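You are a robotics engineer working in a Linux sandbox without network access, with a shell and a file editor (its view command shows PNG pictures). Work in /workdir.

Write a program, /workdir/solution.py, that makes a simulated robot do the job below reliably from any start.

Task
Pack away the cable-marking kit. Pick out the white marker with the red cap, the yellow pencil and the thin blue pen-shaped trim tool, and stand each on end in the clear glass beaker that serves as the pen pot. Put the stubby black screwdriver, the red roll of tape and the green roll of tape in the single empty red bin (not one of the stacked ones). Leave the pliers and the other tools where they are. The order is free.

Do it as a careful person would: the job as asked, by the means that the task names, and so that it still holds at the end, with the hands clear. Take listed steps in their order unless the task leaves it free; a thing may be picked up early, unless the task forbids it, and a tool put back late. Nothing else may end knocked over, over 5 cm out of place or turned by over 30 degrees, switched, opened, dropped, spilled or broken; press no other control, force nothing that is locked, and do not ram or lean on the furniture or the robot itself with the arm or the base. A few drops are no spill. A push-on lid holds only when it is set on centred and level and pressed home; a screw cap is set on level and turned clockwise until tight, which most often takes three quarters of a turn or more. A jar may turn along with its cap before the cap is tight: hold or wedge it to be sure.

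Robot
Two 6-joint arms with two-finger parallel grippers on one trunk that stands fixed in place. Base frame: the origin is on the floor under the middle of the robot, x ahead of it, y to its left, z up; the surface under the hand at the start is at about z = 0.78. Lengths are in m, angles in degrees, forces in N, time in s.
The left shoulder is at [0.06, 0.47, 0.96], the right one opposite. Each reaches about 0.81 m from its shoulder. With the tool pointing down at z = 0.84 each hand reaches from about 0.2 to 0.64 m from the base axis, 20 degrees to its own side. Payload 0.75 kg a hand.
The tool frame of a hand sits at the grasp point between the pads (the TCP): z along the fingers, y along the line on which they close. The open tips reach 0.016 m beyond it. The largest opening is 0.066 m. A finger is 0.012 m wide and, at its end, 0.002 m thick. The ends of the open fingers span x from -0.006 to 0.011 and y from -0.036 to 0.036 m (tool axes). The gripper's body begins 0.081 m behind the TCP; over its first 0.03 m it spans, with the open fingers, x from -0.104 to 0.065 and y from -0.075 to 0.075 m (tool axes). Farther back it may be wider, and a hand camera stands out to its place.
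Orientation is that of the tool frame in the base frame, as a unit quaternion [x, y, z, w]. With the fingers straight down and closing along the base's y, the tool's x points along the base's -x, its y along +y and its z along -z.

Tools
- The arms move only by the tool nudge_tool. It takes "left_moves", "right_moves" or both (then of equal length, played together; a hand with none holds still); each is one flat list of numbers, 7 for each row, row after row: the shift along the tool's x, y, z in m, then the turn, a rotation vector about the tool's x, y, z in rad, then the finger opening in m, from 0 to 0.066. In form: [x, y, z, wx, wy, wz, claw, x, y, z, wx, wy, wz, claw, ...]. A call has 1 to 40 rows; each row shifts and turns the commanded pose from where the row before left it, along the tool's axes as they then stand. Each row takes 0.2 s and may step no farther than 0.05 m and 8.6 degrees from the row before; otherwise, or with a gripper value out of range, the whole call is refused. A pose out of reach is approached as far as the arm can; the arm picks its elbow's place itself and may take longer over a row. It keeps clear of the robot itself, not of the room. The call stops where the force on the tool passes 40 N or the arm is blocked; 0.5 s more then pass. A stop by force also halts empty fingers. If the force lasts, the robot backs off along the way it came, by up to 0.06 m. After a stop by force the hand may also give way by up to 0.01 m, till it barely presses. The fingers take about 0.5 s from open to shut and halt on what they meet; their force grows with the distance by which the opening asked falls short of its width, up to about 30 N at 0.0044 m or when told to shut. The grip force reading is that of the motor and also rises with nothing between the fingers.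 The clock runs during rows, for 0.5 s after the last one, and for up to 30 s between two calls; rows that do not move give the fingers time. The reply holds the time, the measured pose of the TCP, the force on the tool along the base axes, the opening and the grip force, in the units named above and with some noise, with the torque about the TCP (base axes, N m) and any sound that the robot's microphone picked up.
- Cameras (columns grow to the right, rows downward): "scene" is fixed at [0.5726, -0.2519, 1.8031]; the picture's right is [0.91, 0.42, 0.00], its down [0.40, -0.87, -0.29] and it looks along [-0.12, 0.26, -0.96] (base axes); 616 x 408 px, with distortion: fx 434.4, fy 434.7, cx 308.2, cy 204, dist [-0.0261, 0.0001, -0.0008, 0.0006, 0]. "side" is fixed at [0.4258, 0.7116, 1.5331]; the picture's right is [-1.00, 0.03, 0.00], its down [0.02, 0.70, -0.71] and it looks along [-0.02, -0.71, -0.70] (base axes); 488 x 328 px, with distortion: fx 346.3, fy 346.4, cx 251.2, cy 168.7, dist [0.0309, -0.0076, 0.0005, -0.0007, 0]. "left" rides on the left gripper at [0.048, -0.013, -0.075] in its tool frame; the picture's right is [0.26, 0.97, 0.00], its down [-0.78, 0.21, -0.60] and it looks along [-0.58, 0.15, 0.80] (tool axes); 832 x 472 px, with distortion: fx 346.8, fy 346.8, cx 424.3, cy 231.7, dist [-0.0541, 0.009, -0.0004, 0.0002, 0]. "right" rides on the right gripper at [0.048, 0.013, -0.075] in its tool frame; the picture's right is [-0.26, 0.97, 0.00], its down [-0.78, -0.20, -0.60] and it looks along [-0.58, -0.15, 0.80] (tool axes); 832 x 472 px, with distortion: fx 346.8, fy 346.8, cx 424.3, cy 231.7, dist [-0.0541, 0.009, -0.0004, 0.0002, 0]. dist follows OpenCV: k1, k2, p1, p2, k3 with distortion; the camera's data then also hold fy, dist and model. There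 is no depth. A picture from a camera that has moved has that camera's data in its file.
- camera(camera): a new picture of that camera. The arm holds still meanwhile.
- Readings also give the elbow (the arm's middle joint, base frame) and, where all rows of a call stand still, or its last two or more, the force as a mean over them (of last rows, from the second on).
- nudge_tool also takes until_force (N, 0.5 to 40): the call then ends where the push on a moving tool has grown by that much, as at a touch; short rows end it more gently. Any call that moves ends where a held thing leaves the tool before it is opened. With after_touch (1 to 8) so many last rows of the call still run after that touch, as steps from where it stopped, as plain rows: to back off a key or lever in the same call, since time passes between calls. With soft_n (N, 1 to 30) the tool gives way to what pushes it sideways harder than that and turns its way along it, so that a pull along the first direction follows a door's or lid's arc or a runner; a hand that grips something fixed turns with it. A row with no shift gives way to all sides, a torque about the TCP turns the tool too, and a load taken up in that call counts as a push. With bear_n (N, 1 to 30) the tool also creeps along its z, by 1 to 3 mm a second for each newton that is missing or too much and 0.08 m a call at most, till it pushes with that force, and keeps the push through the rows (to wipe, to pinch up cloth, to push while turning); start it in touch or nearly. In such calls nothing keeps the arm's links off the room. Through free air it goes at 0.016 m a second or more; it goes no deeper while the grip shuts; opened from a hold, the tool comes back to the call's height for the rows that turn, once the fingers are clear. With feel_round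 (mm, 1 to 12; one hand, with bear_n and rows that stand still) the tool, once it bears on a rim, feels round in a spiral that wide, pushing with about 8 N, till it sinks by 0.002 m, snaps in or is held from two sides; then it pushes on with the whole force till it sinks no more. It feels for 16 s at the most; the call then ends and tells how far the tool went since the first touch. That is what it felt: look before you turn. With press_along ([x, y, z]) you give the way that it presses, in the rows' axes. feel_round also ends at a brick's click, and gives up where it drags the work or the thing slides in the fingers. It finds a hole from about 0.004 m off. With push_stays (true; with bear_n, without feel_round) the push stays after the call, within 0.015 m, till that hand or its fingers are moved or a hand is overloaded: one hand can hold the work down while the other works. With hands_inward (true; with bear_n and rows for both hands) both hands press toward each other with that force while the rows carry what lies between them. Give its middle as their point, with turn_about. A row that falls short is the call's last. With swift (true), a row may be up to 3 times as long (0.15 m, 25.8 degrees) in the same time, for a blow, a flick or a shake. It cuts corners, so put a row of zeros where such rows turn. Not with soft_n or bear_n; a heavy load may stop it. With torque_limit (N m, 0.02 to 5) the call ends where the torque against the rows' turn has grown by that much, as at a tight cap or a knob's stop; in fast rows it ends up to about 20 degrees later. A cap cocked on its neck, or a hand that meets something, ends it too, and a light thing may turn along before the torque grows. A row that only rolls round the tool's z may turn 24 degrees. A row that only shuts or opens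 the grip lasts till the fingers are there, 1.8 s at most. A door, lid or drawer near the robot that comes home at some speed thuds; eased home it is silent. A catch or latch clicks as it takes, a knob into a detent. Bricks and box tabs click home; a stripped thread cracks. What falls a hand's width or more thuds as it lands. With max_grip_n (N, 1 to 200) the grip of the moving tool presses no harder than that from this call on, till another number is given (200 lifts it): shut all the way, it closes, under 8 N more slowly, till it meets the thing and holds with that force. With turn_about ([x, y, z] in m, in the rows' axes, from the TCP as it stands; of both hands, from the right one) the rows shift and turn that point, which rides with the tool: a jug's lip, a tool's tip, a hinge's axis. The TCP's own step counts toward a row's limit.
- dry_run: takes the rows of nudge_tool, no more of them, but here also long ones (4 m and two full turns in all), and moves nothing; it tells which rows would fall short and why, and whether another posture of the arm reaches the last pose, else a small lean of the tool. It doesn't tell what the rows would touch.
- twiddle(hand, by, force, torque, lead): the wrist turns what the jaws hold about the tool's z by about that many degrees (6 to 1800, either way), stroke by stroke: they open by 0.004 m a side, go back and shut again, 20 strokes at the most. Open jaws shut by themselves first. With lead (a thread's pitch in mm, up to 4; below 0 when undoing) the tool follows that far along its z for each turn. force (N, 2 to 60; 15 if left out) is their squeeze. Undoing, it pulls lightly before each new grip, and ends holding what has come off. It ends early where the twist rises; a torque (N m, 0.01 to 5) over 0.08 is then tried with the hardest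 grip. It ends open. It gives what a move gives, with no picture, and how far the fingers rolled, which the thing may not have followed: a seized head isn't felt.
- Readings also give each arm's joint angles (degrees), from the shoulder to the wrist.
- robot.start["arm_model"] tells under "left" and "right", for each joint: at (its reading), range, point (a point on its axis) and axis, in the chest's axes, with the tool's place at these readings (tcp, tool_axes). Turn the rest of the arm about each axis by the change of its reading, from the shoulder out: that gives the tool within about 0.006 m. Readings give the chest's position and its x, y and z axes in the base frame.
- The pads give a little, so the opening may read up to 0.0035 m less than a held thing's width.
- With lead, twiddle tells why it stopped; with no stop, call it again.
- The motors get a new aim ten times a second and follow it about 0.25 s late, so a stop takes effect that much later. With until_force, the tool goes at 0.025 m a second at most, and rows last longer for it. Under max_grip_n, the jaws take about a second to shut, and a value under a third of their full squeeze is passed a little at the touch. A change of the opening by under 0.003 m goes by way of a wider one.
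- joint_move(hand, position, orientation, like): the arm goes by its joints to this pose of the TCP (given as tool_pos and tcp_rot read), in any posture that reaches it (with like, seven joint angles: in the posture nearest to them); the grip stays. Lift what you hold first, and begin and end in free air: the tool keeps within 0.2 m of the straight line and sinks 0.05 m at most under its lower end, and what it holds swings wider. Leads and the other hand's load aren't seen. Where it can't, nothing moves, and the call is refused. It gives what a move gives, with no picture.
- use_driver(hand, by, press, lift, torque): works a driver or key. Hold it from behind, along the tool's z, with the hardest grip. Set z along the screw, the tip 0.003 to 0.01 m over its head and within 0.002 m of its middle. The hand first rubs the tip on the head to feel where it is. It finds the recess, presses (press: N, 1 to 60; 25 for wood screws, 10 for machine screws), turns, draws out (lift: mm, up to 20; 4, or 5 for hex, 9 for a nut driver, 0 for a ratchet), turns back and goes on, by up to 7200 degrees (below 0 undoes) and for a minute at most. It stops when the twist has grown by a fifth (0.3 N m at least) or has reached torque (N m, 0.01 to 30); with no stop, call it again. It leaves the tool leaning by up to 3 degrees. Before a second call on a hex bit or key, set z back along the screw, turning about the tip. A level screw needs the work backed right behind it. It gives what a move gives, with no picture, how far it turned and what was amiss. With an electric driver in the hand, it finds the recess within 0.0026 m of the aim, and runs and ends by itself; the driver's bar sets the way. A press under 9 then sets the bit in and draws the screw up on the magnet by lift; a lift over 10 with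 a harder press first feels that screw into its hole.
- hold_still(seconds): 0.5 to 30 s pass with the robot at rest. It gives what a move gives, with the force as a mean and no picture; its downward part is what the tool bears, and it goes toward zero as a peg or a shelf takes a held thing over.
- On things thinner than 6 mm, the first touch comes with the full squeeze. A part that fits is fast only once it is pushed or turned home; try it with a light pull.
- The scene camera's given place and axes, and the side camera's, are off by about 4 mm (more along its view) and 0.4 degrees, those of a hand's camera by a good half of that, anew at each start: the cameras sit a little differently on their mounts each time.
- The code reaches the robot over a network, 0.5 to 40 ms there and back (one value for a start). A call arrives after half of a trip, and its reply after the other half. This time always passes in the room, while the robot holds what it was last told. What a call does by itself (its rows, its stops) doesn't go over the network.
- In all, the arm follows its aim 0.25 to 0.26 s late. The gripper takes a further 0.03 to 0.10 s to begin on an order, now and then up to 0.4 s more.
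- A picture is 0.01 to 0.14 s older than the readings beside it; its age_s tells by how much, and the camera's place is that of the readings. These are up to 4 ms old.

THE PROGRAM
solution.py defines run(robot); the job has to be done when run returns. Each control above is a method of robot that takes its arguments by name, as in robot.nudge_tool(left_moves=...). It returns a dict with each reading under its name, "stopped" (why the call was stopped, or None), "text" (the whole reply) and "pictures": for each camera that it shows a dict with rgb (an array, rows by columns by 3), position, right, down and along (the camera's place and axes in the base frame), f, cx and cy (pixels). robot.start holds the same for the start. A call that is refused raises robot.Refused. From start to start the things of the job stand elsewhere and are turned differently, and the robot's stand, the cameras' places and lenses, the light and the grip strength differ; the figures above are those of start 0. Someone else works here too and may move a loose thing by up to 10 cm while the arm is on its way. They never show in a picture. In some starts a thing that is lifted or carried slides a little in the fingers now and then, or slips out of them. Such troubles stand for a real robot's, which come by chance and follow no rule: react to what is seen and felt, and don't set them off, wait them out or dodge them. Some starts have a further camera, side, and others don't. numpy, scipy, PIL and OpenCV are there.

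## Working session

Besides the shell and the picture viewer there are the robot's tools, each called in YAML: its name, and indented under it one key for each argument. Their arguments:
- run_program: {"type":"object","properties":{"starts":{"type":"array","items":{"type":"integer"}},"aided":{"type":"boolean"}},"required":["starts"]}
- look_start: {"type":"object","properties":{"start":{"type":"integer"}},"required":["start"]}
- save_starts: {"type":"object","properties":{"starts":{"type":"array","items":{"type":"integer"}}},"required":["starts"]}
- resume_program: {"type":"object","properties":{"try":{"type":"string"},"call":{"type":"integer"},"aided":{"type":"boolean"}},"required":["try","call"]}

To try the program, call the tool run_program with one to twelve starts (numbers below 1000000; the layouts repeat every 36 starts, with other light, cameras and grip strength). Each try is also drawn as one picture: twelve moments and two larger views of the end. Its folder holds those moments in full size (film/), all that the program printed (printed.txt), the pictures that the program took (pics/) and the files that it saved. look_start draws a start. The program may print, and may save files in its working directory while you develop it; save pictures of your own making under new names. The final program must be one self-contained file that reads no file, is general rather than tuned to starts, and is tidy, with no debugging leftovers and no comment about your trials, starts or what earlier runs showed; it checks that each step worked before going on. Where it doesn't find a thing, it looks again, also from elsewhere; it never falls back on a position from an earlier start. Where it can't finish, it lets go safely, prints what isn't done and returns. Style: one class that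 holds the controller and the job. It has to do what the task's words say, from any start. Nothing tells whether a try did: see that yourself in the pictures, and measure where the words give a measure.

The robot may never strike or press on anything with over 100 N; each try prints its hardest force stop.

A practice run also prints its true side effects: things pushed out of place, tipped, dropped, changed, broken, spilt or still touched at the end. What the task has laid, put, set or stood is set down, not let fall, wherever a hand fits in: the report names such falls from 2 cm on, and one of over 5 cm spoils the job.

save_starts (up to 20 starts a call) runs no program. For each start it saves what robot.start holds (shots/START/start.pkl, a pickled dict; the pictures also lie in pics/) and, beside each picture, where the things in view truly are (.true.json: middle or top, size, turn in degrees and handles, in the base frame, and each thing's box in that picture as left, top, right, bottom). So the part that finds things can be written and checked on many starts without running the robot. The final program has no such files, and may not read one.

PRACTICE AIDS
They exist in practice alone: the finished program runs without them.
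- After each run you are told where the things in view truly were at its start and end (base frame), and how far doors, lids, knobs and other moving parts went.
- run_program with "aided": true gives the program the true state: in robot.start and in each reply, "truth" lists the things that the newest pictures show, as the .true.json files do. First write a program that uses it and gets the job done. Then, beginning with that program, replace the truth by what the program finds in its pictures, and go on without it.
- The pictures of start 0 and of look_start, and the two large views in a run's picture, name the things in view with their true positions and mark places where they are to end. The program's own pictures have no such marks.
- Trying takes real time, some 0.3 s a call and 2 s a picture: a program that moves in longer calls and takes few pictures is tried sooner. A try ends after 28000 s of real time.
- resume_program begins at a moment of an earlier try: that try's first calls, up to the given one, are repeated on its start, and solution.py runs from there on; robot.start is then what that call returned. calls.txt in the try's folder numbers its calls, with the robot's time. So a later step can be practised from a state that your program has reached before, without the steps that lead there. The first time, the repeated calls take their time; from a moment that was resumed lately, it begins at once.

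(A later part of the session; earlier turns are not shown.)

```bash
cd /workdir && sed -n 1,360p src/e_job.py
```

```text
# ---------------------------------------------------------------- the job

HOMES = {"green tape": "bin", "red tape": "bin", "screwdriver": "bin",
         "trim tool": "beaker", "pencil": "beaker", "marker": "beaker"}
MIDDLE = np.array([0.5, 0.0, TABLE])
FOUND, SURE, ANYWHERE = 0.58, 0.72, 0.55
LOOKOUTS = ([35, 2, 99, 0, 79, 0], [37, 6, 97, 0, 58, -77], [34, 12, 91, -16, 50, -119],
            [25, 10, 90, 15, 70, 60], [20, 5, 95, 0, 75, -30])
JOINT_STEPS = np.array([0.065, 0.055, 0.07, 0.12, 0.1, 0.13])
ERROR_SPREAD = np.array([0.04, 0.007, 0.007, 0.06, 0.06, 0.06, 0.01, 0.01, 0.005] + [0.002] * 3 + [0.004] * 3)


class KitPacker:
    """Moves the arms, keeps track of the things and does the job."""

    def __init__(self, robot):
        self.robot, self.reading = robot, robot.start
        self.things = {name: Record(name=name, shape=shape, place="unknown", axes=np.eye(3), origin=MIDDLE,
                                    relays=0, misses=0, searches=0, failed=[]) for name, shape in SHAPES.items()}
        self.wood_tones = dict.fromkeys(SIDES + ("scene",), np.array([0.15, 0.2, 5.3]))
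        self.reference = self.edge = self.bare = self.clutter = self.plan = None
        self.arms = {}
        for side in SIDES:
            picture, (tcp, axes) = robot.start["pictures"][side], self.read_tool(side)
            self.arms[side] = Record(
                command=self.read_joints(side), direction=np.zeros(6), opening=OPEN, load=None, hold=None,
                errors=np.zeros(15), sightings=[], camera=(np.array(picture["position"]) - tcp) @ axes,
                camera_axes=np.array([picture["right"], picture["down"], picture["along"]]) @ axes)

    # ------------------------------------------------------------ where the arms are

    def read_joints(self, side):
        return rad(np.delete(self.reading[side + "_joint angles"], 2))

    def read_tool(self, side):
        return np.array(self.reading[side + "_tool_pos"]), Rotation.from_quat(self.reading[side + "_tcp_rot"]).as_matrix()

    def joints(self, side):
        return self.read_joints(side) + self.arms[side].errors[:6]

    def tool(self, side, q=None):
        tcp, axes = links(side, self.joints(side) if q is None else q)[2:]
        return tcp + self.arms[side].errors[6:9], axes

    def solve(self, side, tcp, axes, near=None):
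        return joints_for(side, tcp - self.arms[side].errors[6:9], axes, near)

    def hand(self, side, q=None):
        tcp, axes = self.tool(side, q)
        return placed(hand_spheres(side, self.arms[side].opening), axes, tcp)

    def load(self, side, q=None):
        arm, (tcp, axes) = self.arms[side], self.tool(side, q)
        if arm.load is None:
            return np.zeros((0, 4))
        return placed(arm.load.shape.spheres, axes @ arm.hold.axes, tcp + axes @ arm.hold.origin)

    def limbs(self, side):
        elbow, wrist = links(side, self.joints(side))[:2]
        line = np.vstack([np.linspace(SHOULDER[side], elbow, 10), np.linspace(elbow, wrist, 10)])
        return np.c_[line, np.full(len(line), 0.045)]

    def true_camera(self, side, sighting, errors):
        """Place and axes of a hand camera, from what the motors say and the arm's errors."""
        read_tcp, read_axes = links(side, sighting.q)[2:]
        tcp, axes = links(side, sighting.q + errors[:6])[2:]
        position = tcp + errors[6:9] + axes @ ((sighting.position - read_tcp) @ read_axes + errors[9:12])
        return position, sighting.axes @ read_axes @ (axes @ turn(errors[12:])).T

    def calibrate(self, side):
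        """Fits the arm's joint offsets and its camera's mount to the matched pictures."""
        arm = self.arms[side]
        sightings = arm.sightings[:3] + arm.sightings[3:][-9:]
        weights = []
        for sighting in sightings:
            slack = np.repeat([0.0005, 0.002] if sighting is sightings[-1] else [0.0012, 0.004], 3)
            spread = np.linalg.inv(sighting.match.information) + np.diag(slack ** 2)
            weights.append(np.linalg.cholesky(np.linalg.inv(spread)).T)

        def misfit(errors):
            rows = [errors / ERROR_SPREAD]
            for sighting, weight in zip(sightings, weights):
                position, axes = self.true_camera(side, sighting, errors)
                spin = axes.T @ sighting.match.axes
                shift = position + spin @ (sighting.pivot - sighting.match.position) - sighting.pivot
                rows.append(weight @ np.r_[shift, turn_of(spin)])
            return np.concatenate(rows)

        arm.errors = least_squares(misfit, arm.errors, x_scale=ERROR_SPREAD, loss="soft_l1", f_scale=2.0,
                                   max_nfev=12).x

    # ------------------------------------------------------------ moving

    def rows_for(self, side, path):
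        """Rows that lead the soft joints along a path, commanding ahead of their lag."""
        arm, last, rows = self.arms[side], self.read_joints(side), []
        tcp, axes = links(side, arm.command)[2:]
        arm.command = joints_for(side, tcp, axes, last)
        for q in path:
            q = q - arm.errors[:6]
            arm.direction = np.clip(arm.direction + (q - last) / rad(0.06), -1, 1)
            command, last = q - joint_lag(side, q, arm.direction), q
            end, end_axes = links(side, command)[2:]
            parts = int(max(np.linalg.norm(end - tcp) / 0.046, angle_between(axes, end_axes) / 0.14)) + 1
            for step in np.linspace(arm.command, command, parts + 1)[1:]:
                end, end_axes = links(side, step)[2:]
                rows.append([*((end - tcp) @ axes), *turn_of(axes.T @ end_axes), arm.opening])
                tcp, axes = end, end_axes
            arm.command = command
        return rows

    def play(self, rows):
        """Sends rows to one or both arms."""
        count = max(map(len, rows.values()))
        for side in rows:
            rows[side] += [[0] * 6 + [self.arms[side].opening]] * (count - len(rows[side]))
        for first in range(0, count, 40):
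            moves = {side + "_moves": np.ravel(rows[side][first:first + 40]).tolist() for side in rows}
            try:
                self.reading = self.robot.nudge_tool(**moves)
            except self.robot.Refused as refusal:
                raise Trouble(str(refusal)) from refusal
            if self.reading["stopped"] or "out of reach" in self.reading["text"]:
                raise Trouble(self.reading["stopped"] or "the arm fell short")

    def follow(self, paths):
        """Leads arms along joint paths and checks that they arrive."""
        self.play({side: self.rows_for(side, path) for side, path in paths.items()})
        for side, path in paths.items():
            goal, goal_axes = self.tool(side, path[-1])
            if np.linalg.norm(self.tool(side)[0] - goal) > 0.006:
                self.reading = self.robot.hold_still(seconds=0.6)
            tcp, axes = self.tool(side)
            if np.linalg.norm(tcp - goal) > 0.022 or angle_between(axes, goal_axes) > rad(5):
                raise Trouble(f"the {side} hand was held up")

    def sweep(self, waypoints):
        """Joint path through waypoints that slows down at each."""
        return [start + share * (end - start) for start, end in zip(waypoints, waypoints[1:])
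                for share in eased(np.linalg.norm((end - start) / JOINT_STEPS, 4))]

    def glide(self, side, tcp, axes, step=0.02):
        """Moves the tool in a straight line; gives how far from the end it came to rest."""
        q, (start, start_axes), path = self.joints(side), self.tool(side), []
        spin = turn_of(axes @ start_axes.T)
        for share in eased(max(np.linalg.norm(tcp - start) / step, np.linalg.norm(spin) / 0.08)):
            q = self.solve(side, start + share * (tcp - start), turn(share * spin) @ start_axes, q)
            if q is None or q[2] < rad(28):
                raise Trouble("the straight way is out of reach")
            path.append(q)
        self.follow({side: path})
        return np.linalg.norm(self.tool(side)[0] - tcp)

    def route(self, side, goal):
        """Joint path to a posture, lifted at the shoulder as far as it takes to clear everything."""
        start, obstacles = self.joints(side), self.obstacles()
        choices = []
        for lifts in sorted(product((0, 6, 13, 22), repeat=2), key=sum):
            vias = [q - rad([0, lift, 0, 0, 0, 0]) for q, lift in zip((start, goal), lifts) if lift]
            path = self.sweep([start, *vias, goal])
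            gaps = []
            for q in [start, *path]:
                spheres = np.vstack([self.hand(side, q), self.load(side, q)])
                gaps.append(min(clearance(obstacles, spheres), (spheres[:, 2] - spheres[:, 3]).min() - TABLE))
            if min(gaps) >= min(gaps[0], gaps[-1], 0.028) - 0.001:
                return path
            choices.append((min(gaps), path))
        return max(choices, key=lambda choice: choice[0])[1]

    def travel(self, side, tcp, axes):
        goal = self.solve(side, tcp, axes)
        if goal is None:
            raise Trouble("the place is out of reach")
        self.follow({side: self.route(side, goal)})

    def grip(self, side, opening):
        self.arms[side].opening = opening
        self.play({side: [[0] * 6 + [opening]] * 2})
        return self.reading[side + "_gripper_width"]

    def parking(self, side):
        return joints_for(side, np.array([0.22, -0.45 * MIRROR[side], 1.05]), pointing(0.0))

    def park(self, sides=SIDES):
        """Takes the hands out of the scene camera's way."""
        goals = {side: self.parking(side) + self.arms[side].errors[:6] for side in sides}
        paths = {side: self.route(side, goal) for side, goal in goals.items()
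                 if abs(goal - self.joints(side)).max() > rad(6)}
        if paths:
            self.follow(paths)

    def anchor(self, side, q):
        """Goes to motor angles by an absolute move, after which the commanded pose is known exactly."""
        tcp, axes = links(side, q)[2:]
        try:
            self.reading = self.robot.joint_move(hand=side, position=tcp.tolist(),
                                                 orientation=Rotation.from_matrix(axes).as_quat().tolist(),
                                                 like=np.insert(np.degrees(q), 2, 0).tolist())
            arrived = not self.reading["stopped"]
        except self.robot.Refused:
            arrived = False
        self.arms[side].command = q if arrived else self.read_joints(side)

    # ------------------------------------------------------------ looking

    def look(self, camera):
        """Takes a picture; that of a hand is matched to the table and refines the arm's calibration."""
        picture = self.robot.camera(camera=camera)["pictures"][camera]
        position, axes = np.array(picture["position"]), np.array([picture["right"], picture["down"], picture["along"]])
        if camera in SIDES:
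            arm = self.arms[camera]
            sighting = Record(q=self.read_joints(camera), position=position, axes=axes, pivot=self.tool(camera)[0])
            position, axes = self.true_camera(camera, sighting, arm.errors)
        view = make_view(picture, position, axes, self.wood_tones[camera])
        self.wood_tones[camera] = view.wood_tone
        if camera in SIDES:
            for search in (False, True)[not arm.sightings:1 + (len(arm.sightings) < 3)]:
                sighting.match = match_grain(view, self.reference, sighting.pivot, search)
                if sighting.match:
                    arm.sightings.append(sighting)
                    self.calibrate(camera)
                    view.position, view.axes = self.true_camera(camera, sighting, arm.errors)
                    break
        for side in SIDES:
            slack = [0, 0, 0, 0.005 if side == camera else 0.015 if self.arms[side].sightings else 0.04]
            hide(view, self.hand(side) + slack)
            if side != camera:
                hide(view, self.limbs(side) + slack)
        if self.edge is not None:
            hide(view, edging(self.edge))
        return view

    def beside_vessels(self, views, thing=None):
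        """The views with the bin and the pens in the beaker hidden in them, but for one thing."""
        box, hidden = self.things["bin"], []
        for view in views:
            cover = np.zeros(view.shown.shape, bool)
            if box.place == "table" and box is not thing:
                corners = placed(box.shape.points[::5], box.axes, box.origin)
                red = cv2.dilate(np.uint8(silhouette(view, corners, 6) & (view.maps["red"] > 0.3)), disc(3))
                cover = (red | cv2.erode(np.uint8(silhouette(view, corners, 0)), disc(5))) > 0
            for pen in self.inside("beaker"):
                if pen is not thing:
                    cover |= silhouette(view, placed(pen.shape.points[::3], pen.axes, pen.origin), 1)
            hidden.append(Record(**{**vars(view), "shown": view.shown * ~cover}))
        return hidden

    def fit_on_table(self, thing, views, radius, keep_yaw=False):
        """The best fit of a thing on the table within a radius of where it was, or anywhere."""
        shape = thing.shape
        return find_lying(self.beside_vessels(views, thing), shape, shape.features, TABLE + shape.rest,
                          MIDDLE if radius == ANYWHERE else thing.origin, radius,
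                          bearing(thing.axes[:, 0]) if keep_yaw else None)

    def fit_at_home(self, thing, views):
        """The best fit of a thing in the vessel where it belongs."""
        home = self.things[HOMES[thing.name]]
        if home.name == "bin":
            return find_binned(views, thing.shape, home)
        return find_leaning(self.beside_vessels(views, thing), thing.shape, home.origin)

    def note(self, thing, fit, place, least):
        """Takes a fit as the thing's pose if it is good enough; a vessel takes its contents along."""
        if fit.score < least:
            return False
        axes = np.eye(3) if thing.shape.kind in ("tape", "beaker") else fit.axes
        for inner in self.inside(thing.name):
            spin = axes @ thing.axes.T
            inner.axes, inner.origin = spin @ inner.axes, fit.origin + spin @ (inner.origin - thing.origin)
        thing.axes, thing.origin, thing.place = axes, fit.origin, place
        return True

    def relocate(self, thing, views):
        """Finds a thing on the table again where it was or, if it has been moved, nearby."""
        keep_yaw = thing.name == "bin"
        fit = self.fit_on_table(thing, views, 0.012, keep_yaw)
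        if fit.score < SURE:
            fit = max(fit, self.fit_on_table(thing, views, 0.13, keep_yaw), key=lambda fit: fit.score)
        return self.note(thing, fit, "table", FOUND)

    def inside(self, vessel):
        return [thing for thing in self.things.values() if thing.place == vessel]

    def map_table(self, view):
        """Notes the bare wood, and as clutter whatever else lies on the table."""
        known = np.zeros(view.shown.shape, bool)
        for thing in self.things.values():
            if thing.place != "unknown":
                known |= silhouette(view, placed(thing.shape.points[::3], thing.axes, thing.origin), 4)
        pixels = project(view, GRID)
        shown = (sample(view.shown, pixels) > 0.5) & (GRID[..., 0] > self.edge + 0.004)
        self.bare = np.where(shown, sample(np.maximum(view.woody, known), pixels) > 0.5, self.bare)
        taken = cv2.morphologyEx(np.uint8(shown & ~self.bare), cv2.MORPH_OPEN, disc(5))[::3, ::3]
        rim, spots = taken > cv2.erode(taken, disc(3)), GRID[::3, ::3]
        self.clutter = np.vstack([spots[taken > 0] + 0.045 * UP]
                                 + [spots[rim] + height * UP for height in np.arange(0.003, 0.045, 0.006)])

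    def obstacles(self, without=None):
        bodies = [placed(thing.shape.points, thing.axes, thing.origin) for thing in self.things.values()
                  if thing.place not in ("unknown", "hand") and thing.name != without]
        return cKDTree(np.vstack([self.clutter, *bodies]), balanced_tree=False, compact_nodes=False)

    def aim(self, side, target, distance, elevation):
        """Brings a hand's camera to look at a place, through the gap between the fingertips."""
        camera, other = self.arms[side].camera, SIDES[side == "left"]
        sight = unit(np.array([0.002, 0.0, 0.016]) - camera)
        obstacles, partner = self.obstacles(), np.vstack([self.hand(other), self.limbs(other)])

        def pose_of(params):
            axes = pointing(*params[:3])
            return target - axes @ (params[3] * sight + camera), axes

        def cost(params, _):
            tcp, axes = pose_of(params)
            spheres = placed(hand_spheres(side, OPEN), axes, tcp)
            apart = np.linalg.norm(spheres[::4, None, :3] - partner[::2, :3], axis=2).min()
            return (self.strain(side, [tcp], axes) + ((np.arcsin(-axes[2] @ sight) - elevation) / rad(10)) ** 2
                    + ((params[3] - distance) / 0.05) ** 2 + excess(0.14, apart, 0.015)
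                    + 3 * crowding(clearance(obstacles, spheres), 0.029) + excess(TABLE + 0.1, tcp[2], 0.01))

        outward = bearing(target - SHOULDER[side])
        seeds = [(outward + rad(swing), rad(tilt), rad(roll), distance)
                 for swing, tilt, roll in product((-30, 0, 30), (0, 20, 40), (0, -150, 150))]
        value, params = cheapest(cost, seeds, (0.2, 0.15, 0.2, 0.03))
        if value > 2 * HOPELESS:
            return []
        self.arms[side].opening = OPEN
        self.travel(side, *pose_of(params))
        return [self.look(side)]

    def scan(self, postures):
        """Hand pictures from some postures high above the table."""
        sides, views = [side for side in SIDES if not self.arms[side].load], []
        for posture in postures:
            self.follow({side: self.sweep([self.joints(side), rad(posture)]) for side in sides})
            views += [self.look(side) for side in sides]
        return views

    def survey(self):
        """Finds the table, calibrates both arms, and finds the things."""
        for side in SIDES:
            self.anchor(side, self.parking(side))
        scene = self.look("scene")
        self.bare, self.edge = table_top(scene)
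        hide(scene, edging(self.edge))
        self.reference = grain_reference(scene)
        views = self.scan(LOOKOUTS[:3])
        if min(len(arm.sightings) for arm in self.arms.values()) < 3:
            views += self.scan(LOOKOUTS[3:])
        for thing in self.things.values():
            if not self.note(thing, self.fit_on_table(thing, [scene], ANYWHERE), "table", SURE):
                self.note(thing, self.fit_on_table(thing, [scene] + views[2:], ANYWHERE), "table", FOUND)
            if thing.name == "bin":
                self.note(thing, self.fit_on_table(thing, [scene] + views, 0.012), "table", FOUND)
        self.map_table(scene)

    def search(self, thing, scene):
        """Looks for a lost thing from more and more places, on the table and in its vessel."""
        if self.note(thing, self.fit_on_table(thing, [scene], ANYWHERE), "table", SURE):
```

```bash
cd /workdir && sed -n 360,700p src/e_job.py
```

```text
        if self.note(thing, self.fit_on_table(thing, [scene], ANYWHERE), "table", SURE):
            return
        thing.searches += 1
        home, views = self.things.get(HOMES.get(thing.name)), [scene]
        for target in ([home] if home and home.place == "table" else []) + [thing, None]:
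            side = min(SIDES, key=lambda side: np.linalg.norm((target or thing).origin - SHOULDER[side]))
            if target is None:
                views += self.scan(LOOKOUTS)
            elif not self.arms[side].load:
                views += self.aim(side, target.origin, 0.28, rad(50 if target.name == "beaker" else 75))
            self.park()
            fits = [(self.fit_on_table(thing, views, ANYWHERE), "table")]
            if home and home.place == "table":
                fits.append((self.fit_at_home(thing, views[:2]), home.name))
            if self.note(thing, *max(fits, key=lambda entry: entry[0].score), FOUND if target is None else SURE):
                return

    def take_stock(self):
        """With the hands out of the way, brings the places of all things up to date."""
        self.park()
        scene = self.look("scene")
        for thing in self.things.values():
            if thing.place == "table" and not self.relocate(thing, [scene]):
                thing.place = "unknown"
        self.map_table(scene)
        for thing in self.things.values():
            if thing.place == "unknown" and thing.searches < 3:
                self.search(thing, scene)
                self.map_table(scene)

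    # ------------------------------------------------------------ planning

    def strain(self, side, tcps, axes):
        """Cost of holding the tool at some places: a stretched elbow, a straight wrist or a joint's end."""
        worst, first = 0.0, None
        for tcp in tcps:
            q = self.solve(side, tcp, axes, first)
            if q is None:
                return 1000 * np.linalg.norm(tcp - HAND * axes[:, 2] - SHOULDER[side])
            first = q if first is None else first
            motor = q - self.arms[side].errors[:6]
            worst = max(worst, excess(rad(55), q[2], rad(11)) + excess(rad(39), q[2], rad(1.5))
                        + excess(rad(18), min(abs(q[4]), abs(motor[4])), rad(7))
                        + excess(np.maximum(LOWEST_JOINTS - motor, motor - HIGHEST_JOINTS).max(), 0, rad(1))
                        + (abs(q - first)[[3, 5]].max() / rad(35)) ** 2 + 0.1 * (q[3] ** 2 + q[5] ** 2 / 2))
        return worst

    def hand_crowding(self, side, obstacles, opening, tcp, axes, shifts):
        model = hand_spheres(side, round(opening, 3))
        spheres = placed(model, axes, tcp)
        over_table = (spheres[:, 2] - spheres[:, 3])[model[:, 2] < -0.02].min() - TABLE
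        return crowding(min(clearance(obstacles, spheres, shifts), over_table), 0.013)

    def grasp_cost(self, side, thing, grasp, obstacles, bound):
        cost = grasp.cost + self.strain(side, [grasp.tcp, grasp.tcp + grasp.entry + 0.055 * UP], grasp.axes)
        if cost < bound:
            cost += self.hand_crowding(side, obstacles, grasp.opening, grasp.tcp, grasp.axes,
                                       [0 * UP, grasp.entry, grasp.entry + 0.03 * UP])
        if cost < bound and not grasp.around:
            own = cKDTree(placed(thing.shape.points[::2], thing.axes, thing.origin))
            fingers = placed(hand_spheres(side, grasp.opening), grasp.axes, grasp.tcp)
            cost += crowding(clearance(own, fingers, [0 * UP, 0.01 * UP]), 0.007)
        return cost

    def free_spots(self, thing, obstacles):
        """Bare places where a thing can wait for the arm that is nearer to its home, and their cost."""
        home = self.things[HOMES[thing.name]]
        taker = min(SIDES, key=lambda side: np.linalg.norm(home.origin - SHOULDER[side]))
        room = cv2.distanceTransform(np.uint8(self.bare), cv2.DIST_L2, 3) * CELL
        size = np.linalg.norm(thing.shape.points[:, :2], axis=1).max()

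        def spot_cost(spot):
            row, column = np.clip(np.int32((spot - GRID[0, 0])[:2] / CELL), 0, np.array(room.shape) - 1)
            low, high = obstacles.query([spot, spot + 0.08 * UP])[0]
            return (excess(size + 0.012, room[row, column], 0.005) + excess(size + 0.03, low, 0.015)
                    + excess(0.1, high, 0.03) + excess(np.hypot(*(spot - SHOULDER[taker])[:2]), 0.55, 0.04))

        spots = GRID[::14, ::14][room[::14, ::14] > size].astype(float)
        return spots, spot_cost

    def site(self, side, thing, hold, goal, obstacles):
        if goal == "beaker":
            return beaker_site(side, thing.shape, hold, self.things[goal])
        if goal == "bin":
            return bin_site(side, thing.shape, hold, self.things[goal], self.inside(goal))
        spots, spot_cost = self.free_spots(thing, obstacles)
        spots = sorted(spots, key=lambda spot: spot_cost(spot) + excess(np.hypot(*(spot - SHOULDER[side])[:2]), 0.57, 0.04))
        return table_site(side, thing.shape, hold, spots[:5], spot_cost)

    def plan_release(self, side, thing, hold, goal, obstacles, earlier=None):
        """The best pose in which to let go of a thing at a goal; an earlier plan is improved on with care."""
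        site = self.site(side, thing, hold, goal, obstacles)
        opening = min(OPEN, hold.width + (0.02 if goal == "table" else 0.009))
        lifts = np.outer(np.linspace(0, site.rise - 0.015, 7), UP)

        def cost(params, bound):
            tcp, axes, total = site.pose_of(params)
            total += excess(TABLE + 0.001, (tcp + 0.016 * axes[:, 2])[2], 0.002)
            if earlier:
                total += 0.7 * min(1.0, angle_between(axes, earlier.axes))
            if total < bound:
                total += self.strain(side, [tcp, tcp + site.rise * UP], axes)
            if total < bound:
                total += self.hand_crowding(side, obstacles, opening, tcp, axes, lifts[:3])
            if total < bound:
                spheres = placed(thing.shape.spheres, axes @ hold.axes, tcp + axes @ hold.origin)
                total += crowding(clearance(obstacles, spheres, lifts), 0.011 if goal == "beaker" else 0.008)
            return total

        seeds = site.seeds + ([earlier.params] if earlier else [])
        value, params = cheapest(cost, seeds, site.steps, 4 if earlier else 2)
        tcp, axes, _ = site.pose_of(params)
        return Record(cost=value, params=params, tcp=tcp, axes=axes, opening=opening, rise=site.rise, goal=goal)

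    def plan_move(self, thing, goal):
        """The best arm and grasp to bring a thing to a goal; grasps that have failed cost more."""
        obstacles = self.obstacles(thing.name)
        grasps = [grasp_pose(thing, option) for option in grasp_options(thing.shape)]
        families = {}
        for side, grasp in product(SIDES, sorted(grasps, key=lambda grasp: grasp.cost)):
            option = grasp.option
            key = side, option.grip, option.pitch, (option.cant if thing.shape.kind == "tape" else option.yaw)
            bound = families[key][0] if key in families else 2 * HOPELESS
            cost = self.grasp_cost(side, thing, grasp, obstacles, bound) if grasp.cost < bound else bound
            if cost < bound:
                families[key] = cost, side, grasp
        best = Record(cost=np.inf)
        for side in SIDES:
            choices = [(cost + thing.failed.count((side, grasp.option.grip, grasp.option.yaw)), grasp)
                       for cost, owner, grasp in families.values() if owner == side]
            least = 0.0
            for cost, grasp in sorted(choices, key=lambda choice: choice[0])[:16]:
                if cost + 0.5 * least < best.cost:
                    release = self.plan_release(side, thing, grasp.hold, goal, obstacles)
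                    least = min(least or np.inf, release.cost, 2 * POOR)
                    if cost + release.cost < best.cost:
                        best = Record(cost=cost + release.cost, thing=thing, side=side, grasp=grasp, release=release)
        if best.cost < np.inf:
            release = self.plan_release(best.side, thing, best.grasp.hold, goal, obstacles, best.release)
            best.cost, best.release = best.cost - best.release.cost + release.cost, release
        return best

    def plan_thing(self, thing):
        """Brings a thing straight home, unless that goes better by way of another place on the table."""
        home, detour = HOMES[thing.name], DETOUR * (1 + 2 * thing.relays)
        direct = self.plan_move(thing, home)
        if direct.cost < detour + 1.5 or thing.relays > 3:
            return direct
        relay = self.plan_move(thing, "table")
        if relay.cost + detour < direct.cost:
            release, hold = relay.release, relay.grasp.hold
            waiting = Record(**{**vars(thing), "axes": rot(2, bearing(release.axes @ hold.axes[:, 0])),
                                "origin": np.r_[release.params[:2], thing.origin[2]]})
            onward = self.plan_move(waiting, home)
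            if relay.cost + onward.cost + detour < direct.cost:
                relay.cost = max(relay.cost, onward.cost)
                return relay
        return direct

    def next_plan(self):
        """The first move in the usual order that goes well, else the best; the screwdriver waits for the tapes."""
        plans = []
        for name in sorted(HOMES, key=lambda name: self.things[name].misses // 3):
            thing = self.things[name]
            if name == "screwdriver" and any(plan.thing.shape.kind == "tape" for plan in plans):
                continue
            if thing.place == self.things[HOMES[name]].place == "table" and thing.misses < 8:
                plan = self.plan_thing(thing)
                if plan.cost < POOR:
                    return plan
                plans += [plan] * int(plan.cost < 2 * HOPELESS)
        return min(plans, key=lambda plan: plan.cost, default=None)

    # ------------------------------------------------------------ steps

    def sight(self, side, thing, grasp, close):
        """Looks at a thing from the approaching hand and fits the grasp to what it sees."""
        fit, option = self.fit_on_table(thing, [self.look(side)], 0.012, close), grasp.option
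        if thing.shape.kind == "pen" and fit.axes[:, 0] @ thing.axes[:, 0] < 0:
            other_end = thing.shape.grips[option.grip == thing.shape.grips[0]]
            option = Record(**{**vars(option), "yaw": option.yaw + np.pi, "grip": other_end})
        if self.note(thing, fit, "table", FOUND):
            fitted = grasp_pose(thing, option)
            if (np.linalg.norm(fitted.tcp - grasp.tcp) < (0.008 if close else 0.022)
                    and angle_between(fitted.axes, grasp.axes) < rad(25)):
                return fitted
        raise Trouble(f"the {thing.name} is not where it was")

    def check_grip(self, side, thing, hold):
        if not -0.0045 < self.reading[side + "_gripper_width"] - hold.width < 0.009:
            raise Trouble(f"the {thing.name} is not between the fingers")

    def pick(self, plan):
        """Comes down on a thing in two stages, looking at each, then grasps and lifts it."""
        side, thing, grasp = plan.side, plan.thing, plan.grasp
        arm = self.arms[side]
        arm.opening = OPEN
        self.travel(side, grasp.tcp + grasp.entry + 0.055 * UP, grasp.axes)
        grasp = self.sight(side, thing, grasp, close=False)
        arm.opening = grasp.opening
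        self.glide(side, grasp.tcp + grasp.entry, grasp.axes)
        grasp = self.sight(side, thing, grasp, close=True)
        if self.glide(side, grasp.tcp, grasp.axes, 0.008) > 0.009:
            raise Trouble(f"the fingers met something at the {thing.name}")
        self.grip(side, 0.0)
        self.check_grip(side, thing, grasp.hold)
        tcp, axes = self.tool(side)
        grasp.hold.origin += (grasp.tcp - tcp) @ axes * [1, 0, 1]
        arm.load, arm.hold, thing.place = thing, grasp.hold, "hand"
        self.glide(side, grasp.tcp + grasp.entry + 0.055 * UP, grasp.axes, 0.015)
        self.check_grip(side, thing, arm.hold)

    def check_hold(self, side, views):
        """Sees how the thing now sits between the fingers."""
        arm = self.arms[side]
        fit = find_held(views, arm.load.shape, *self.tool(side), arm.hold)
        if fit.score > FOUND:
            arm.hold.axes, arm.hold.origin = fit.axes, fit.origin
        return fit.score > FOUND

    def hover(self, side, release):
        """Carries the held thing over its goal, looks at both, and gives the release that fits what is seen."""
        arm, other, goal = self.arms[side], SIDES[side == "left"], release.goal
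        self.travel(side, release.tcp + release.rise * UP, release.axes)
        if goal == "table":
            return release
        vessel = self.things[goal]
        if goal == "beaker":
            views = self.aim(other, vessel.origin + 0.11 * UP, 0.3, rad(42)) + [self.look("scene")]
            if not self.check_hold(side, views[:-1]):
                views = self.aim(other, vessel.origin + 0.13 * UP, 0.24, rad(25)) + views
                if not self.check_hold(side, views):
                    raise Trouble(f"the {arm.load.name} cannot be seen in the hand")
        else:
            views = [self.look(side), self.look("scene")]
        before = vessel.origin
        if not self.relocate(vessel, views) or np.linalg.norm(vessel.origin - before) > 0.025:
            raise Trouble(f"the {goal} is not where it was")
        return self.plan_release(side, arm.load, arm.hold, goal, self.obstacles(), release)

    def put(self, side, earlier):
        """Sets the held thing down at its goal, or on the table if that will not go, and sees that it stays."""
        arm, goal = self.arms[side], earlier.goal
        thing = arm.load
        release = self.plan_release(side, thing, arm.hold, goal, self.obstacles(), earlier)
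        if release.cost < 2 * HOPELESS and thing.misses < 7:
            release = self.hover(side, release)
        if goal != "table" and (release.cost > 2 * HOPELESS or thing.misses >= 7):
            goal = "table"
            release = self.hover(side, self.plan_release(side, thing, arm.hold, goal, self.obstacles()))
        self.travel(side, release.tcp + (release.rise - 0.008) * UP, release.axes)
        if self.glide(side, release.tcp + 0.022 * UP, release.axes, 0.015) > 0.008 and thing.misses < 4:
            raise Trouble(f"the {thing.name} met something on the way down")
        self.glide(side, release.tcp, release.axes, 0.008)
        self.check_grip(side, thing, arm.hold)
        tcp, axes = self.tool(side)
        thing.axes, thing.origin = axes @ arm.hold.axes, tcp + axes @ arm.hold.origin
        thing.place, arm.load = goal, None
        thing.relays += goal == "table"
        self.grip(side, release.opening)
        self.glide(side, release.tcp + release.rise * UP, release.axes, 0.015)
        if goal != "table":
            self.confirm(side, thing)

    def confirm(self, side, thing):
        """Sees whether a thing that has been let go is in its vessel, and how the things lie there."""
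        vessel = self.things[thing.place]
        if vessel.name == "bin":
            self.grip(side, OPEN)
            views = [self.look(side)]
            self.park([side])
        else:
            self.park([side])
            views = [self.look(SIDES[side == "left"])]
        views.append(self.look("scene"))
        self.relocate(vessel, views)
        if not self.note(thing, self.fit_at_home(thing, views), vessel.name, FOUND):
            thing.place = "unknown"
        for pen in self.inside("beaker") * (vessel.name == "beaker"):
            if pen is not thing:
                self.note(pen, self.fit_at_home(pen, views), "beaker", FOUND)

    def back_off(self):
        """After trouble: forgets what has been lost, lets go of a bad grip, rises and takes up the arms afresh."""
        for side, arm in self.arms.items():
            self.reading = self.robot.hold_still(seconds=0.5)
            width = self.reading[side + "_gripper_width"]
            if arm.load and width < arm.hold.width - 0.0045:
                arm.load.place, arm.load = "unknown", None
            if arm.load is None and arm.opening < OPEN:
                arm.opening = round(min(OPEN, width + 0.012), 3)
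            height = np.vstack([self.hand(side), self.load(side)])[:, 2].min() - TABLE
            upward = self.tool(side)[1][2] * np.clip(0.15 - height, 0.0, 0.11) / 6
            with suppress(Trouble):
                if height < 0.15:
                    self.play({side: [[0] * 6 + [arm.opening]] * 2 + [[*upward, 0, 0, 0, arm.opening]] * 6})
            q = self.read_joints(side)
            self.anchor(side, q - joint_lag(side, q, 0.0) - rad([0, 1.5, 0, 0, 0, 0]))

    def step(self, plan):
        """Does one move, or finishes that of a thing still held; gives False when nothing is left to try."""
        self.take_stock()
        if not any(arm.load for arm in self.arms.values()):
            plan = self.plan = self.next_plan()
            if plan is None:
                return False
            self.pick(plan)
        self.put(plan.side, plan.release)
        return True

    def work(self):
        for _ in range(30):
            try:
                if self.clutter is None:
                    self.survey()
                if not self.step(self.plan):
                    break
            except Trouble as trouble:
                print("trying again:", trouble)
                if self.plan:
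                    option = self.plan.grasp.option
                    self.plan.thing.misses += 1
                    self.plan.thing.failed.append((self.plan.side, option.grip, option.yaw))
                self.back_off()
        for name, home in HOMES.items():
            if self.things[name].place != home:
                print(f"not done: the {name} is not in the {home}")


def run(robot):
    KitPacker(robot).work()
```

```bash
cd /workdir && cat dev/trailer.py dev/build.sh dev/rp.py dev/ed.py dev/load.py dev/plan1.py; cat /tmp/plan_all | tail -40; ls runs | tail -30
```

```text
# ================================================================ DEV TRAILER
import pickle as _pickle, time as _time, traceback as _tb
_LOG = []
_TXT = open("log.txt", "w")
def _say(*a):
    print(*a, file=_TXT); _TXT.flush()
class _Proxy:
    def __init__(self, robot):
        self._r = robot; self.start = robot.start; self.Refused = robot.Refused; self.t = 0.0; self.n = 0; self.truth = {}
        self._note(robot.start)
    def _note(self, rep):
        self.truth = rep.get("truth") or self.truth
    def __getattr__(self, name):
        f = getattr(self._r, name)
        def call(**kw):
            self.n += 1
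            try:
                rep = f(**kw)
            except self.Refused as e:
                _say("   REFUSED", name, e); _LOG.append((name, kw, str(e))); raise
            self.t = rep.get("time_s", self.t); self._note(rep)
            r = dict(rep)
            if r.get("pictures"):
                r["pictures"] = {c: {**p, "rgb": cv2.imencode(".png", p["rgb"])[1]} for c, p in r["pictures"].items()}
            _LOG.append((name, kw, r))
            if rep.get("stopped"): _say("   STOP", self.n, rep["stopped"])
            txt = rep.get("text", "")
            for line in txt.split("\n"):
                if "sound" in line or "heard" in line or "thud" in line: _say("   SOUND", self.n, line)
            return rep
        return call
_TN = {"marker": "marker pen", "beaker": "lab beaker", "pencil": "pencil", "trim tool": "trim tool", "screwdriver": "stubby screwdriver",
       "bin": "stacking parts bin", "red tape": "insulating tape", "green tape": "insulating tape"}
def _err(K, thing):
    c = [t for t in (K.robot.truth or []) if t["name"] == _TN[thing.name]]
    if not c: return ""
    o = thing.origin + (0.026 * thing.axes[:, 0] if thing.name == "screwdriver" else 0)
    t = min(c, key=lambda t: np.linalg.norm(np.array(t["centre"]) - o))
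    return "err %s tilt %s" % (np.round((o - np.array(t["centre"])) * 1e3).astype(int), t.get("tilt"))
def _wrap(owner, name, after):
    g = owner is None
    f = globals()[name] if g else getattr(owner, name, None)
    if f is None: return
    def w(*a, **k):
        t0 = _time.process_time(); r = f(*a, **k); after(r, _time.process_time() - t0, *a, **k); return r
    if g: globals()[name] = w
    else: setattr(owner, name, w)
_last = {}
_mm = lambda v: np.round(np.asarray(v) * 1e3, 1)
_wrap(None, "find_lying", lambda r, dt, *a, **k: _last.update(fit=r))
_wrap(None, "find_held", lambda r, dt, views, shape, tcp, axes, hold, *a, **k: _say("   held", shape.colour, "%.2f sh %.2f" % (r.score, r.shown), _mm(r.params[:2]), "swing %.1f" % np.degrees(r.params[2]), _mm(r.params[3:])))
0 and _wrap(None, "find_leaning", lambda r, dt, views, shape, *a, **k: _say("   leaning", shape.colour, "%.2f sh %.2f" % (r.score, r.shown), np.round(r.params, 3)))
_wrap(None, "match_grain", lambda r, dt, view, ref, pivot, search: _say("   grain", _last["K"].robot.n, search, "NONE" if r is None else "%.2f shift %s" % (r.likeness, _mm(r.position + r.axes.T @ view.axes @ (pivot - view.position) - pivot)), "%.1fs" % dt))
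def _fit(tag):
    return lambda r, dt, K, thing, views, *a, **k: _say("   " + tag, thing.name, len(views), *a, "%.2f sh %.2f" % (r.score, r.shown), _mm(r.origin), "yaw %.0f" % np.degrees(bearing(r.axes[:, 0])), _err(K, Record(name=thing.name, origin=r.origin, axes=r.axes)), "%.1fs" % dt)
_wrap(KitPacker, "fit_on_table", _fit("table"))
_wrap(KitPacker, "fit_at_home", _fit("home"))
_VIEWS = {}
_wrap(KitPacker, "look", lambda v, dt, K, camera: _VIEWS.update({K.robot.n: (v.position, v.axes, v.wood_tone, cv2.imencode(".png", np.uint8(v.shown))[1], {n: (t.place, t.axes.copy(), t.origin.copy()) for n, t in K.things.items()},
      {s: (K.tool(s), a.load and a.load.name, a.hold and (a.hold.axes.copy(), a.hold.origin.copy(), a.hold.width), a.opening) for s, a in K.arms.items()})}))
def _rel(r, dt, K, side, thing, hold, goal, obstacles, earlier=None):
    if K.arms[side].load: _say("  release", goal, "%.1f" % r.cost, np.round(r.params, 3), "%.1fs" % dt)
_wrap(KitPacker, "plan_release", _rel)
def _held(K, side):
    arm = K.arms[side]
    if not arm.load: return ""
    tcp, axes = K.tool(side)
    return "HOLD " + _err(K, Record(name=arm.load.name, origin=tcp + axes @ arm.hold.origin, axes=axes @ arm.hold.axes))
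def _plan(r, dt, K, thing, goal, *a, **k):
    if r.cost == np.inf: return _say("  plan", thing.name, goal, "none")
    _say("  plan", thing.name, goal, r.side, "%.1f+%.1f" % (r.cost - r.release.cost, r.release.cost), "w%.0f p%.0f c%.0f" % (r.grasp.hold.width * 1e3, np.degrees(r.grasp.option.pitch), np.degrees(r.grasp.option.cant)), np.round(r.release.params, 3), "%.1fs" % dt)
_wrap(KitPacker, "plan_move", _plan)
def _glide(r, dt, K, side, tcp, axes, *a, **k):
    p, R = K.tool(side)
    _say("   glide", K.robot.n, side[0], "to", _mm(tcp), "off", _mm(p - tcp), "%.1f deg" % np.degrees(np.linalg.norm(turn_of(R @ axes.T))), "Fz", K.reading[side + "_force"][2], "w", K.reading[side + "_gripper_width"], _held(K, side))
_wrap(KitPacker, "glide", _glide)
_wrap(KitPacker, "travel", _glide)
_wrap(KitPacker, "grip", lambda r, dt, K, side, opening, *a, **k: _say("   grip", K.robot.n, side[0], opening, "->", r, K.reading[side + "_gripper_force"], "F", K.reading[side + "_force"]))
def _enter(name, text):
    f = getattr(KitPacker, name, None)
    if f is None: return
    def w(K, *a, **k):
        _say("%s t=%.0f n=%d" % (name.upper(), K.robot.t, K.robot.n), text(K, *a, **k)); return f(K, *a, **k)
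    setattr(KitPacker, name, w)
_enter("pick", lambda K, plan: "%s %s > %s" % (plan.thing.name, plan.side, plan.release.goal))
_enter("put", lambda K, side, earlier, *a: "%s %s" % (side, earlier.goal))
_enter("take_stock", lambda K, *a: "")
_enter("back_off", lambda K, *a: "")
_enter("search", lambda K, thing, *a: thing.name)
_enter("confirm", lambda K, side, thing: thing.name)
_print = print
def print(*a, **k):
    if "file" in k or not str(a[0]).startswith("trying"): _print(*a, **k)
    if "file" not in k: _print("PRINT", *a, file=_TXT)
def run(robot):
    proxy = _Proxy(robot); K = _last["K"] = KitPacker(proxy)
    try:
        K.work()
    except Exception:
        _say(_tb.format_exc()); _print(_tb.format_exc()[-600:])
    finally:
        for side in SIDES: _say(side, np.round(np.degrees(K.arms[side].errors[:6]), 1), _mm(K.arms[side].errors[6:12]), np.round(np.degrees(K.arms[side].errors[12:]), 1))
        _say("END t=%.0f cpu=%.0f" % (proxy.t, _time.process_time()))
        _pickle.dump((robot.start, _LOG), open("log.pkl", "wb")); _pickle.dump(_VIEWS, open("views.pkl", "wb"))
#!/bin/bash
cd /workdir
python3 - "$1" <<'PY'
import glob,sys
s="\n".join(open(f).read().rstrip("\n")+"\n" for f in sorted(glob.glob('src/*.py')))
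if sys.argv[1]=='dev': s+=open('dev/trailer.py').read()
open('solution.py','w').write(s)
compile(s,'solution.py','exec');print(len(s.split('\n')),'lines')
PY
# helpers to read a run's log.pkl
import pickle,glob,cv2,numpy as np,sys
sys.path.insert(0,'/workdir/dev')
from mont import mont
def folder(r): return sorted(glob.glob('/workdir/runs/%s*'%r))[0] if '_' not in r else '/workdir/runs/'+r
def load(r):
    start,log=pickle.load(open(folder(r)+'/log.pkl','rb'))
    return start,log
def pic(log,n):
    "picture of call number n (1-based)"
    while log[n-1][0]!='camera':n+=1
    c,p=next(iter(log[n-1][2]['pictures'].items()));return c,{**p,'rgb':cv2.imdecode(p['rgb'],1)}
if __name__=='__main__':
    import os;os.system('rm -f /workdir/view/a.png')
    ims=[]
    for a in sys.argv[2:]:
        r,ns=a.split(':');s,log=load(r)
        for n in ns.split(','):
            c,p=pic(log,int(n));im=p['rgb'].copy();cv2.putText(im,r[4:]+':'+n,(5,25),0,.8,(255,255,0),2);ims.append(im)
    mont(ims,min(len(ims),2 if len(ims)<5 else 3),'/workdir/view/a.png',float(sys.argv[1]))
def sub(f,a,b):
    f='/workdir/src/'+f;s=open(f).read();assert s.count(a)==1,(a,s.count(a));open(f,'w').write(s.replace(a,b))
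def cut(f,a,b,new):
    f='/workdir/src/'+f;s=open(f).read();i=s.index(a);j=s.index(b,i) if b else len(s);open(f,'w').write(s[:i]+new+s[j:])
import glob,pickle,numpy as np,time,sys,cv2
G={'__name__':'sol'}
for f in sorted(glob.glob('/workdir/src/*.py')): exec(compile(open(f).read(),f,'exec'),G)
globals().update({k:v for k,v in G.items() if not k.startswith('__')})
def truth_of(T):
    o={}
    for t in T:
        n={'marker pen':'marker','lab beaker':'beaker','pencil':'pencil','trim tool':'trim tool','stubby screwdriver':'screwdriver','stacking parts bin':'bin'}.get(t['name'])
        c=np.array(t['centre']);y=np.radians(t['yaw'])
        if t['name']=='insulating tape':n='green tape' if c[1]>0 else 'red tape'
        if n is None or (n=='bin' and c[1]<-.5):continue
        if n in('pencil','trim tool'):y+=np.pi/2
        if n=='screwdriver':c=c-.026*heading(y)
        if n=='beaker':c=c+.0022*heading(y)
        c[2]=.78+SHAPES[n].rest;o[n]=(c,y)
    return o
def axes_of(p): return np.array([p['right'],p['down'],p['along']])
def q_of(rep,side): return np.radians(np.array(rep[side+'_joint angles'])[[0,1,3,4,5,6]])
def arm_spheres(side,q,op):
    e,w,p,R=links(side,q);h=hand_spheres(side,op)
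    line=np.vstack([np.linspace(SHOULDER[side],e,10),np.linspace(e,w,10)])
    return np.vstack([np.c_[h[:,:3]@R.T+p,h[:,3]+.04],np.c_[line,np.full(20,.08)]])
def own_spheres(side,p,op):
    q=G['CAM'][side];Rc=axes_of(p);R=Rc.T@q[1];t=p['position']-R@q[0];h=hand_spheres(side,op)
    return np.c_[h[:,:3]@R.T+t,h[:,3]+.004]
d=pickle.load(open('/workdir/shots/0/start.pkl','rb'));G['CAM']={}
for s in SIDES:
    R=Rotation.from_quat(d[s+'_tcp_rot']).as_matrix();p=d['pictures'][s];G['CAM'][s]=(R.T@(p['position']-d[s+'_tool_pos']),axes_of(p)@R)
from load import *
np.set_printoptions(precision=1,suppress=True,linewidth=200)
class R: pass
def setup(s):
    R.start=d=pickle.load(open(f'/workdir/shots/{s}/start.pkl','rb'));K=KitPacker(R)
    import json
    T=truth_of(json.load(open(glob.glob(f'/workdir/shots/{s}/pics/*scene.true.json')[0]))['things'])
    for f in glob.glob(f'/workdir/shots/{s}/pics/*.true.json'):T={**truth_of(json.load(open(f))['things']),**T}
    p=d['pictures']['scene'];R.camera=lambda camera:d
    v=K.look('scene');K.bare,K.edge=table_top(v);K.bare=GRID[...,0]>K.edge
    for n,(c,y) in T.items():
        t=K.things[n];t.origin=c;t.axes=rot(2,y) if t.shape.kind not in('tape','beaker') else np.eye(3);t.place='table'
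    for t in K.things.values():K.note(t,K.fit_on_table(t,[v],.012,True),"table",.6)
    K.map_table(v);return K
if __name__=='__main__':
  for s in map(int,sys.argv[1:]):
    K=setup(s);t0=time.time();o='%2d'%s
    for i in range(10):
        p=K.next_plan()
        if p is None:break
        t,r,g=p.thing,p.release,p.grasp
        t.axes=r.axes@g.hold.axes;t.origin=r.tcp+r.axes@g.hold.origin;t.place=r.goal;z=t.origin[2]
        if r.goal=='table':t.relays+=1;t.origin[2]=TABLE+t.shape.rest;t.axes=rot(2,bearing(t.axes[:,0]));ex=''
        if r.goal=='bin':
            n=sum(np.hypot(*(u.origin-t.origin)[:2])<.028 for u in K.inside('bin') if u is not t);t.origin[2]=TABLE+BIN_FLOOR+t.shape.rest+n*TAPE_HEIGHT;t.axes=rot(2,bearing(t.axes[:,0]));ex='v%.0f^%d f%.0f'%(r.params[1]*1e3,n,(z-t.origin[2])*1e3)
        if r.goal=='beaker':
            b=K.things['beaker'].origin;ra=t.shape.spheres[0,3];f=r.params[2]*heading(r.params[0])+r.params[3]*heading(r.params[0]+np.pi/2);up=unit(.092*UP+(.033-ra)*unit(unit(heading(r.params[0]))*.02-f)-f)
            ac=heading(bearing(up)+np.pi/2);t.axes=np.c_[up,ac,np.cross(up,ac)];t.origin=b+f+.003*UP+t.shape.half*up;ex='f%.0f'%(r.params[4]*1e3)
        o+='|%s%s%s %.0f+%.0f w%.0f %s'%(t.name[:2],p.side[0].upper(),'>T'*(r.goal=='table'),p.cost-r.cost,r.cost,g.hold.width*1e3,ex)
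    print(o,[n for n in HOMES if K.things[n].place!=HOMES[n]],'%.0fs'%(time.time()-t0),flush=True)
 3|grL 1+3 w15 v-36^0 f13|reR 0+1 w15 v34^0 f8|scR>T 2+0 w34 |scR 1+1 w6 v35^1 f3|trL 0+1 w7 f4|peL 0+1 w7 f5|maL 0+2 w18 f3 [] 78s
 4|grL 2+4 w15 v41^0 f16|reR 0+0 w15 v-50^0 f3|scR 1+1 w6 v-51^1 f3|trL 1+1 w7 f8|peL 0+1 w7 f10|maL 0+3 w18 f8 [] 37s
 5|grL>T 1+0 w15 |grR 0+0 w15 v-49^0 f2|reR 0+0 w15 v22^0 f2|scR 1+1 w6 v22^1 f3|trR 0+1 w7 f9|peL 0+1 w7 f7|maL 1+4 w20 f8 [] 172s
 6|grL>T 1+0 w15 |grR 0+0 w15 v-49^0 f2|reR 0+0 w15 v22^0 f2|scR 1+1 w6 v-50^1 f3|trL 0+1 w7 f9|peL 0+1 w7 f10|maL 0+2 w18 f8 [] 231s
 7|grL 1+4 w15 v-49^0 f10|reR 0+0 w15 v20^0 f2|scR 0+4 w34 v21^1 f10|trL 0+1 w7 f9|peL 0+1 w7 f10|maL 0+2 w18 f4 [] 171s
 8|grL 4+5 w15 v44^0 f17|reR 1+4 w15 v-29^0 f15|scR>T 3+0 w34 |scR 1+2 w6 v-29^1 f4|trL 1+1 w7 f5|peL 0+1 w7 f6|maL 1+2 w20 f6 [] 250s
 9|grL 2+2 w15 v30^0 f6|reR 1+1 w15 v-52^0 f3|scR 1+1 w6 v30^1 f3|trL 0+0 w7 f5|peL 0+0 w7 f6|maL 0+2 w18 f3 [] 112s
10|grL 5+3 w62 v31^0 f11|reR 1+0 w15 v-52^0 f4|scR 0+4 w34 v-52^1 f10|trL 0+1 w7 f9|peL 0+1 w7 f10|maL 0+2 w20 f6 [] 132s
11|grL 2+1 w15 v31^0 f4|reR 1+0 w15 v-51^0 f4|scR 1+1 w6 v-52^1 f3|trL 1+1 w7 f7|peL 0+1 w7 f5|maL 0+2 w18 f5 [] 71s
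12|grL>T 4+0 w15 |grR 0+0 w15 v-49^0 f3|reR 0+0 w15 v22^0 f2|scR 1+3 w34 v22^1 f7|trL 0+1 w7 f4|peL 0+1 w7 f10|maL 0+3 w18 f7 [] 134s
13|grL>T 2+0 w15 |grR 0+0 w15 v-50^0 f3|reR 0+0 w15 v37^0 f3|scR 1+1 w6 v-51^1 f3|trR 1+1 w7 f7|peL 0+1 w7 f5|maL 0+3 w18 f3 [] 68s
14|grL>T 5+0 w62 |grR 1+0 w15 v-51^0 f3|reR 1+1 w15 v34^0 f5|scR 0+5 w34 v-54^1 f11|trL 0+1 w7 f8|peL 1+0 w7 f5|maL 0+2 w20 f5 [] 52s
15|grL 1+4 w15 v-44^0 f11|reR 0+0 w15 v26^0 f3|scR 0+4 w34 v26^1 f10|trL 1+1 w7 f6|peL 0+1 w7 f5|maL 0+3 w18 f13 [] 39s
16|grL>T 1+2 w15 |grR 0+0 w15 v-49^0 f2|reR 0+0 w15 v22^0 f2|scR 0+4 w34 v21^1 f10|trL 0+1 w7 f4|peL 0+1 w7 f5|maL 0+3 w18 f7 [] 66s
17|grL 1+4 w15 v-39^0 f12|reR 1+0 w15 v31^0 f5|scR 0+5 w34 v-39^1 f10|trL 0+1 w7 f8|peL 0+0 w7 f6|maL 0+2 w18 f6 [] 38s
18|grL>T 2+0 w15 |grR 1+0 w15 v-50^0 f3|reR 0+0 w15 v36^0 f2|scR 1+1 w6 v-51^1 f3|trL 0+1 w7 f5|peL 0+1 w7 f5|maL 0+4 w18 f8 [] 38s
19|grL>T 4+1 w62 |grR 0+0 w15 v-49^0 f2|reR 0+0 w15 v22^0 f2|scR 0+4 w34 v22^1 f10|trL 0+1 w7 f4|peL 0+1 w7 f7|maL 1+2 w20 f3 [] 55s
20|grL 1+0 w15 v-51^0 f3|reR 0+0 w15 v22^0 f2|scR 0+4 w34 v22^1 f10|trL 0+0 w7 f4|peL 0+1 w7 f9|maL 0+2 w18 f6 [] 28s
21|grL 2+5 w15 v44^0 f18|reR 0+0 w15 v-50^0 f3|scR 1+1 w6 v45^1 f3|trL 1+2 w7 f8|peL 0+1 w7 f10|maL 0+3 w18 f7 [] 36s
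22|grL 1+4 w15 v-35^0 f13|reR 1+0 w15 v34^0 f5|scR 0+5 w34 v-34^1 f10|trL 0+0 w7 f5|peL 0+0 w7 f6|maL 0+2 w18 f4 [] 49s
23|grL>T 2+0 w15 |grR 1+2 w15 v24^0 f7|reR 1+2 w15 v25^1 f10|scR 0+5 w34 v26^2 f5|trL 1+0 w7 f3|peL 0+1 w7 f5|maL 0+4 w18 f9 [] 73s
24|grL 2+2 w15 v36^0 f5|reR 1+0 w15 v-50^0 f4|scL 1+4 w34 v44^1 f7|trL 0+0 w7 f4|peL 0+0 w7 f5|maL 1+2 w18 f3 [] 44s
25|grL>T 1+1 w15 |grR 1+0 w15 v-49^0 f2|reR 0+0 w15 v22^0 f2|scR 0+4 w34 v22^1 f10|trL 0+1 w7 f3|peL 0+1 w7 f7|maL 0+3 w18 f3 [] 64s
26|grL 1+1 w15 v25^0 f3|reR 0+2 w15 v25^1 f6|scR 0+5 w34 v25^2 f5|trL 0+1 w7 f4|peL 0+1 w7 f7|maL 0+2 w18 f3 [] 40s
007_start40
007_start41
007_start42
007_start43
007_start44
007_start45
007_start46
007_start47
008_start0
008_start1
009_start2
009_start3
009_start4
009_start5
009_start6
009_start7
009_start8
009_start9
010_start10
010_start11
010_start12
010_start13
010_start14
010_start15
010_start16
010_start17
010_start18
010_start19
010_start20
010_start21
```

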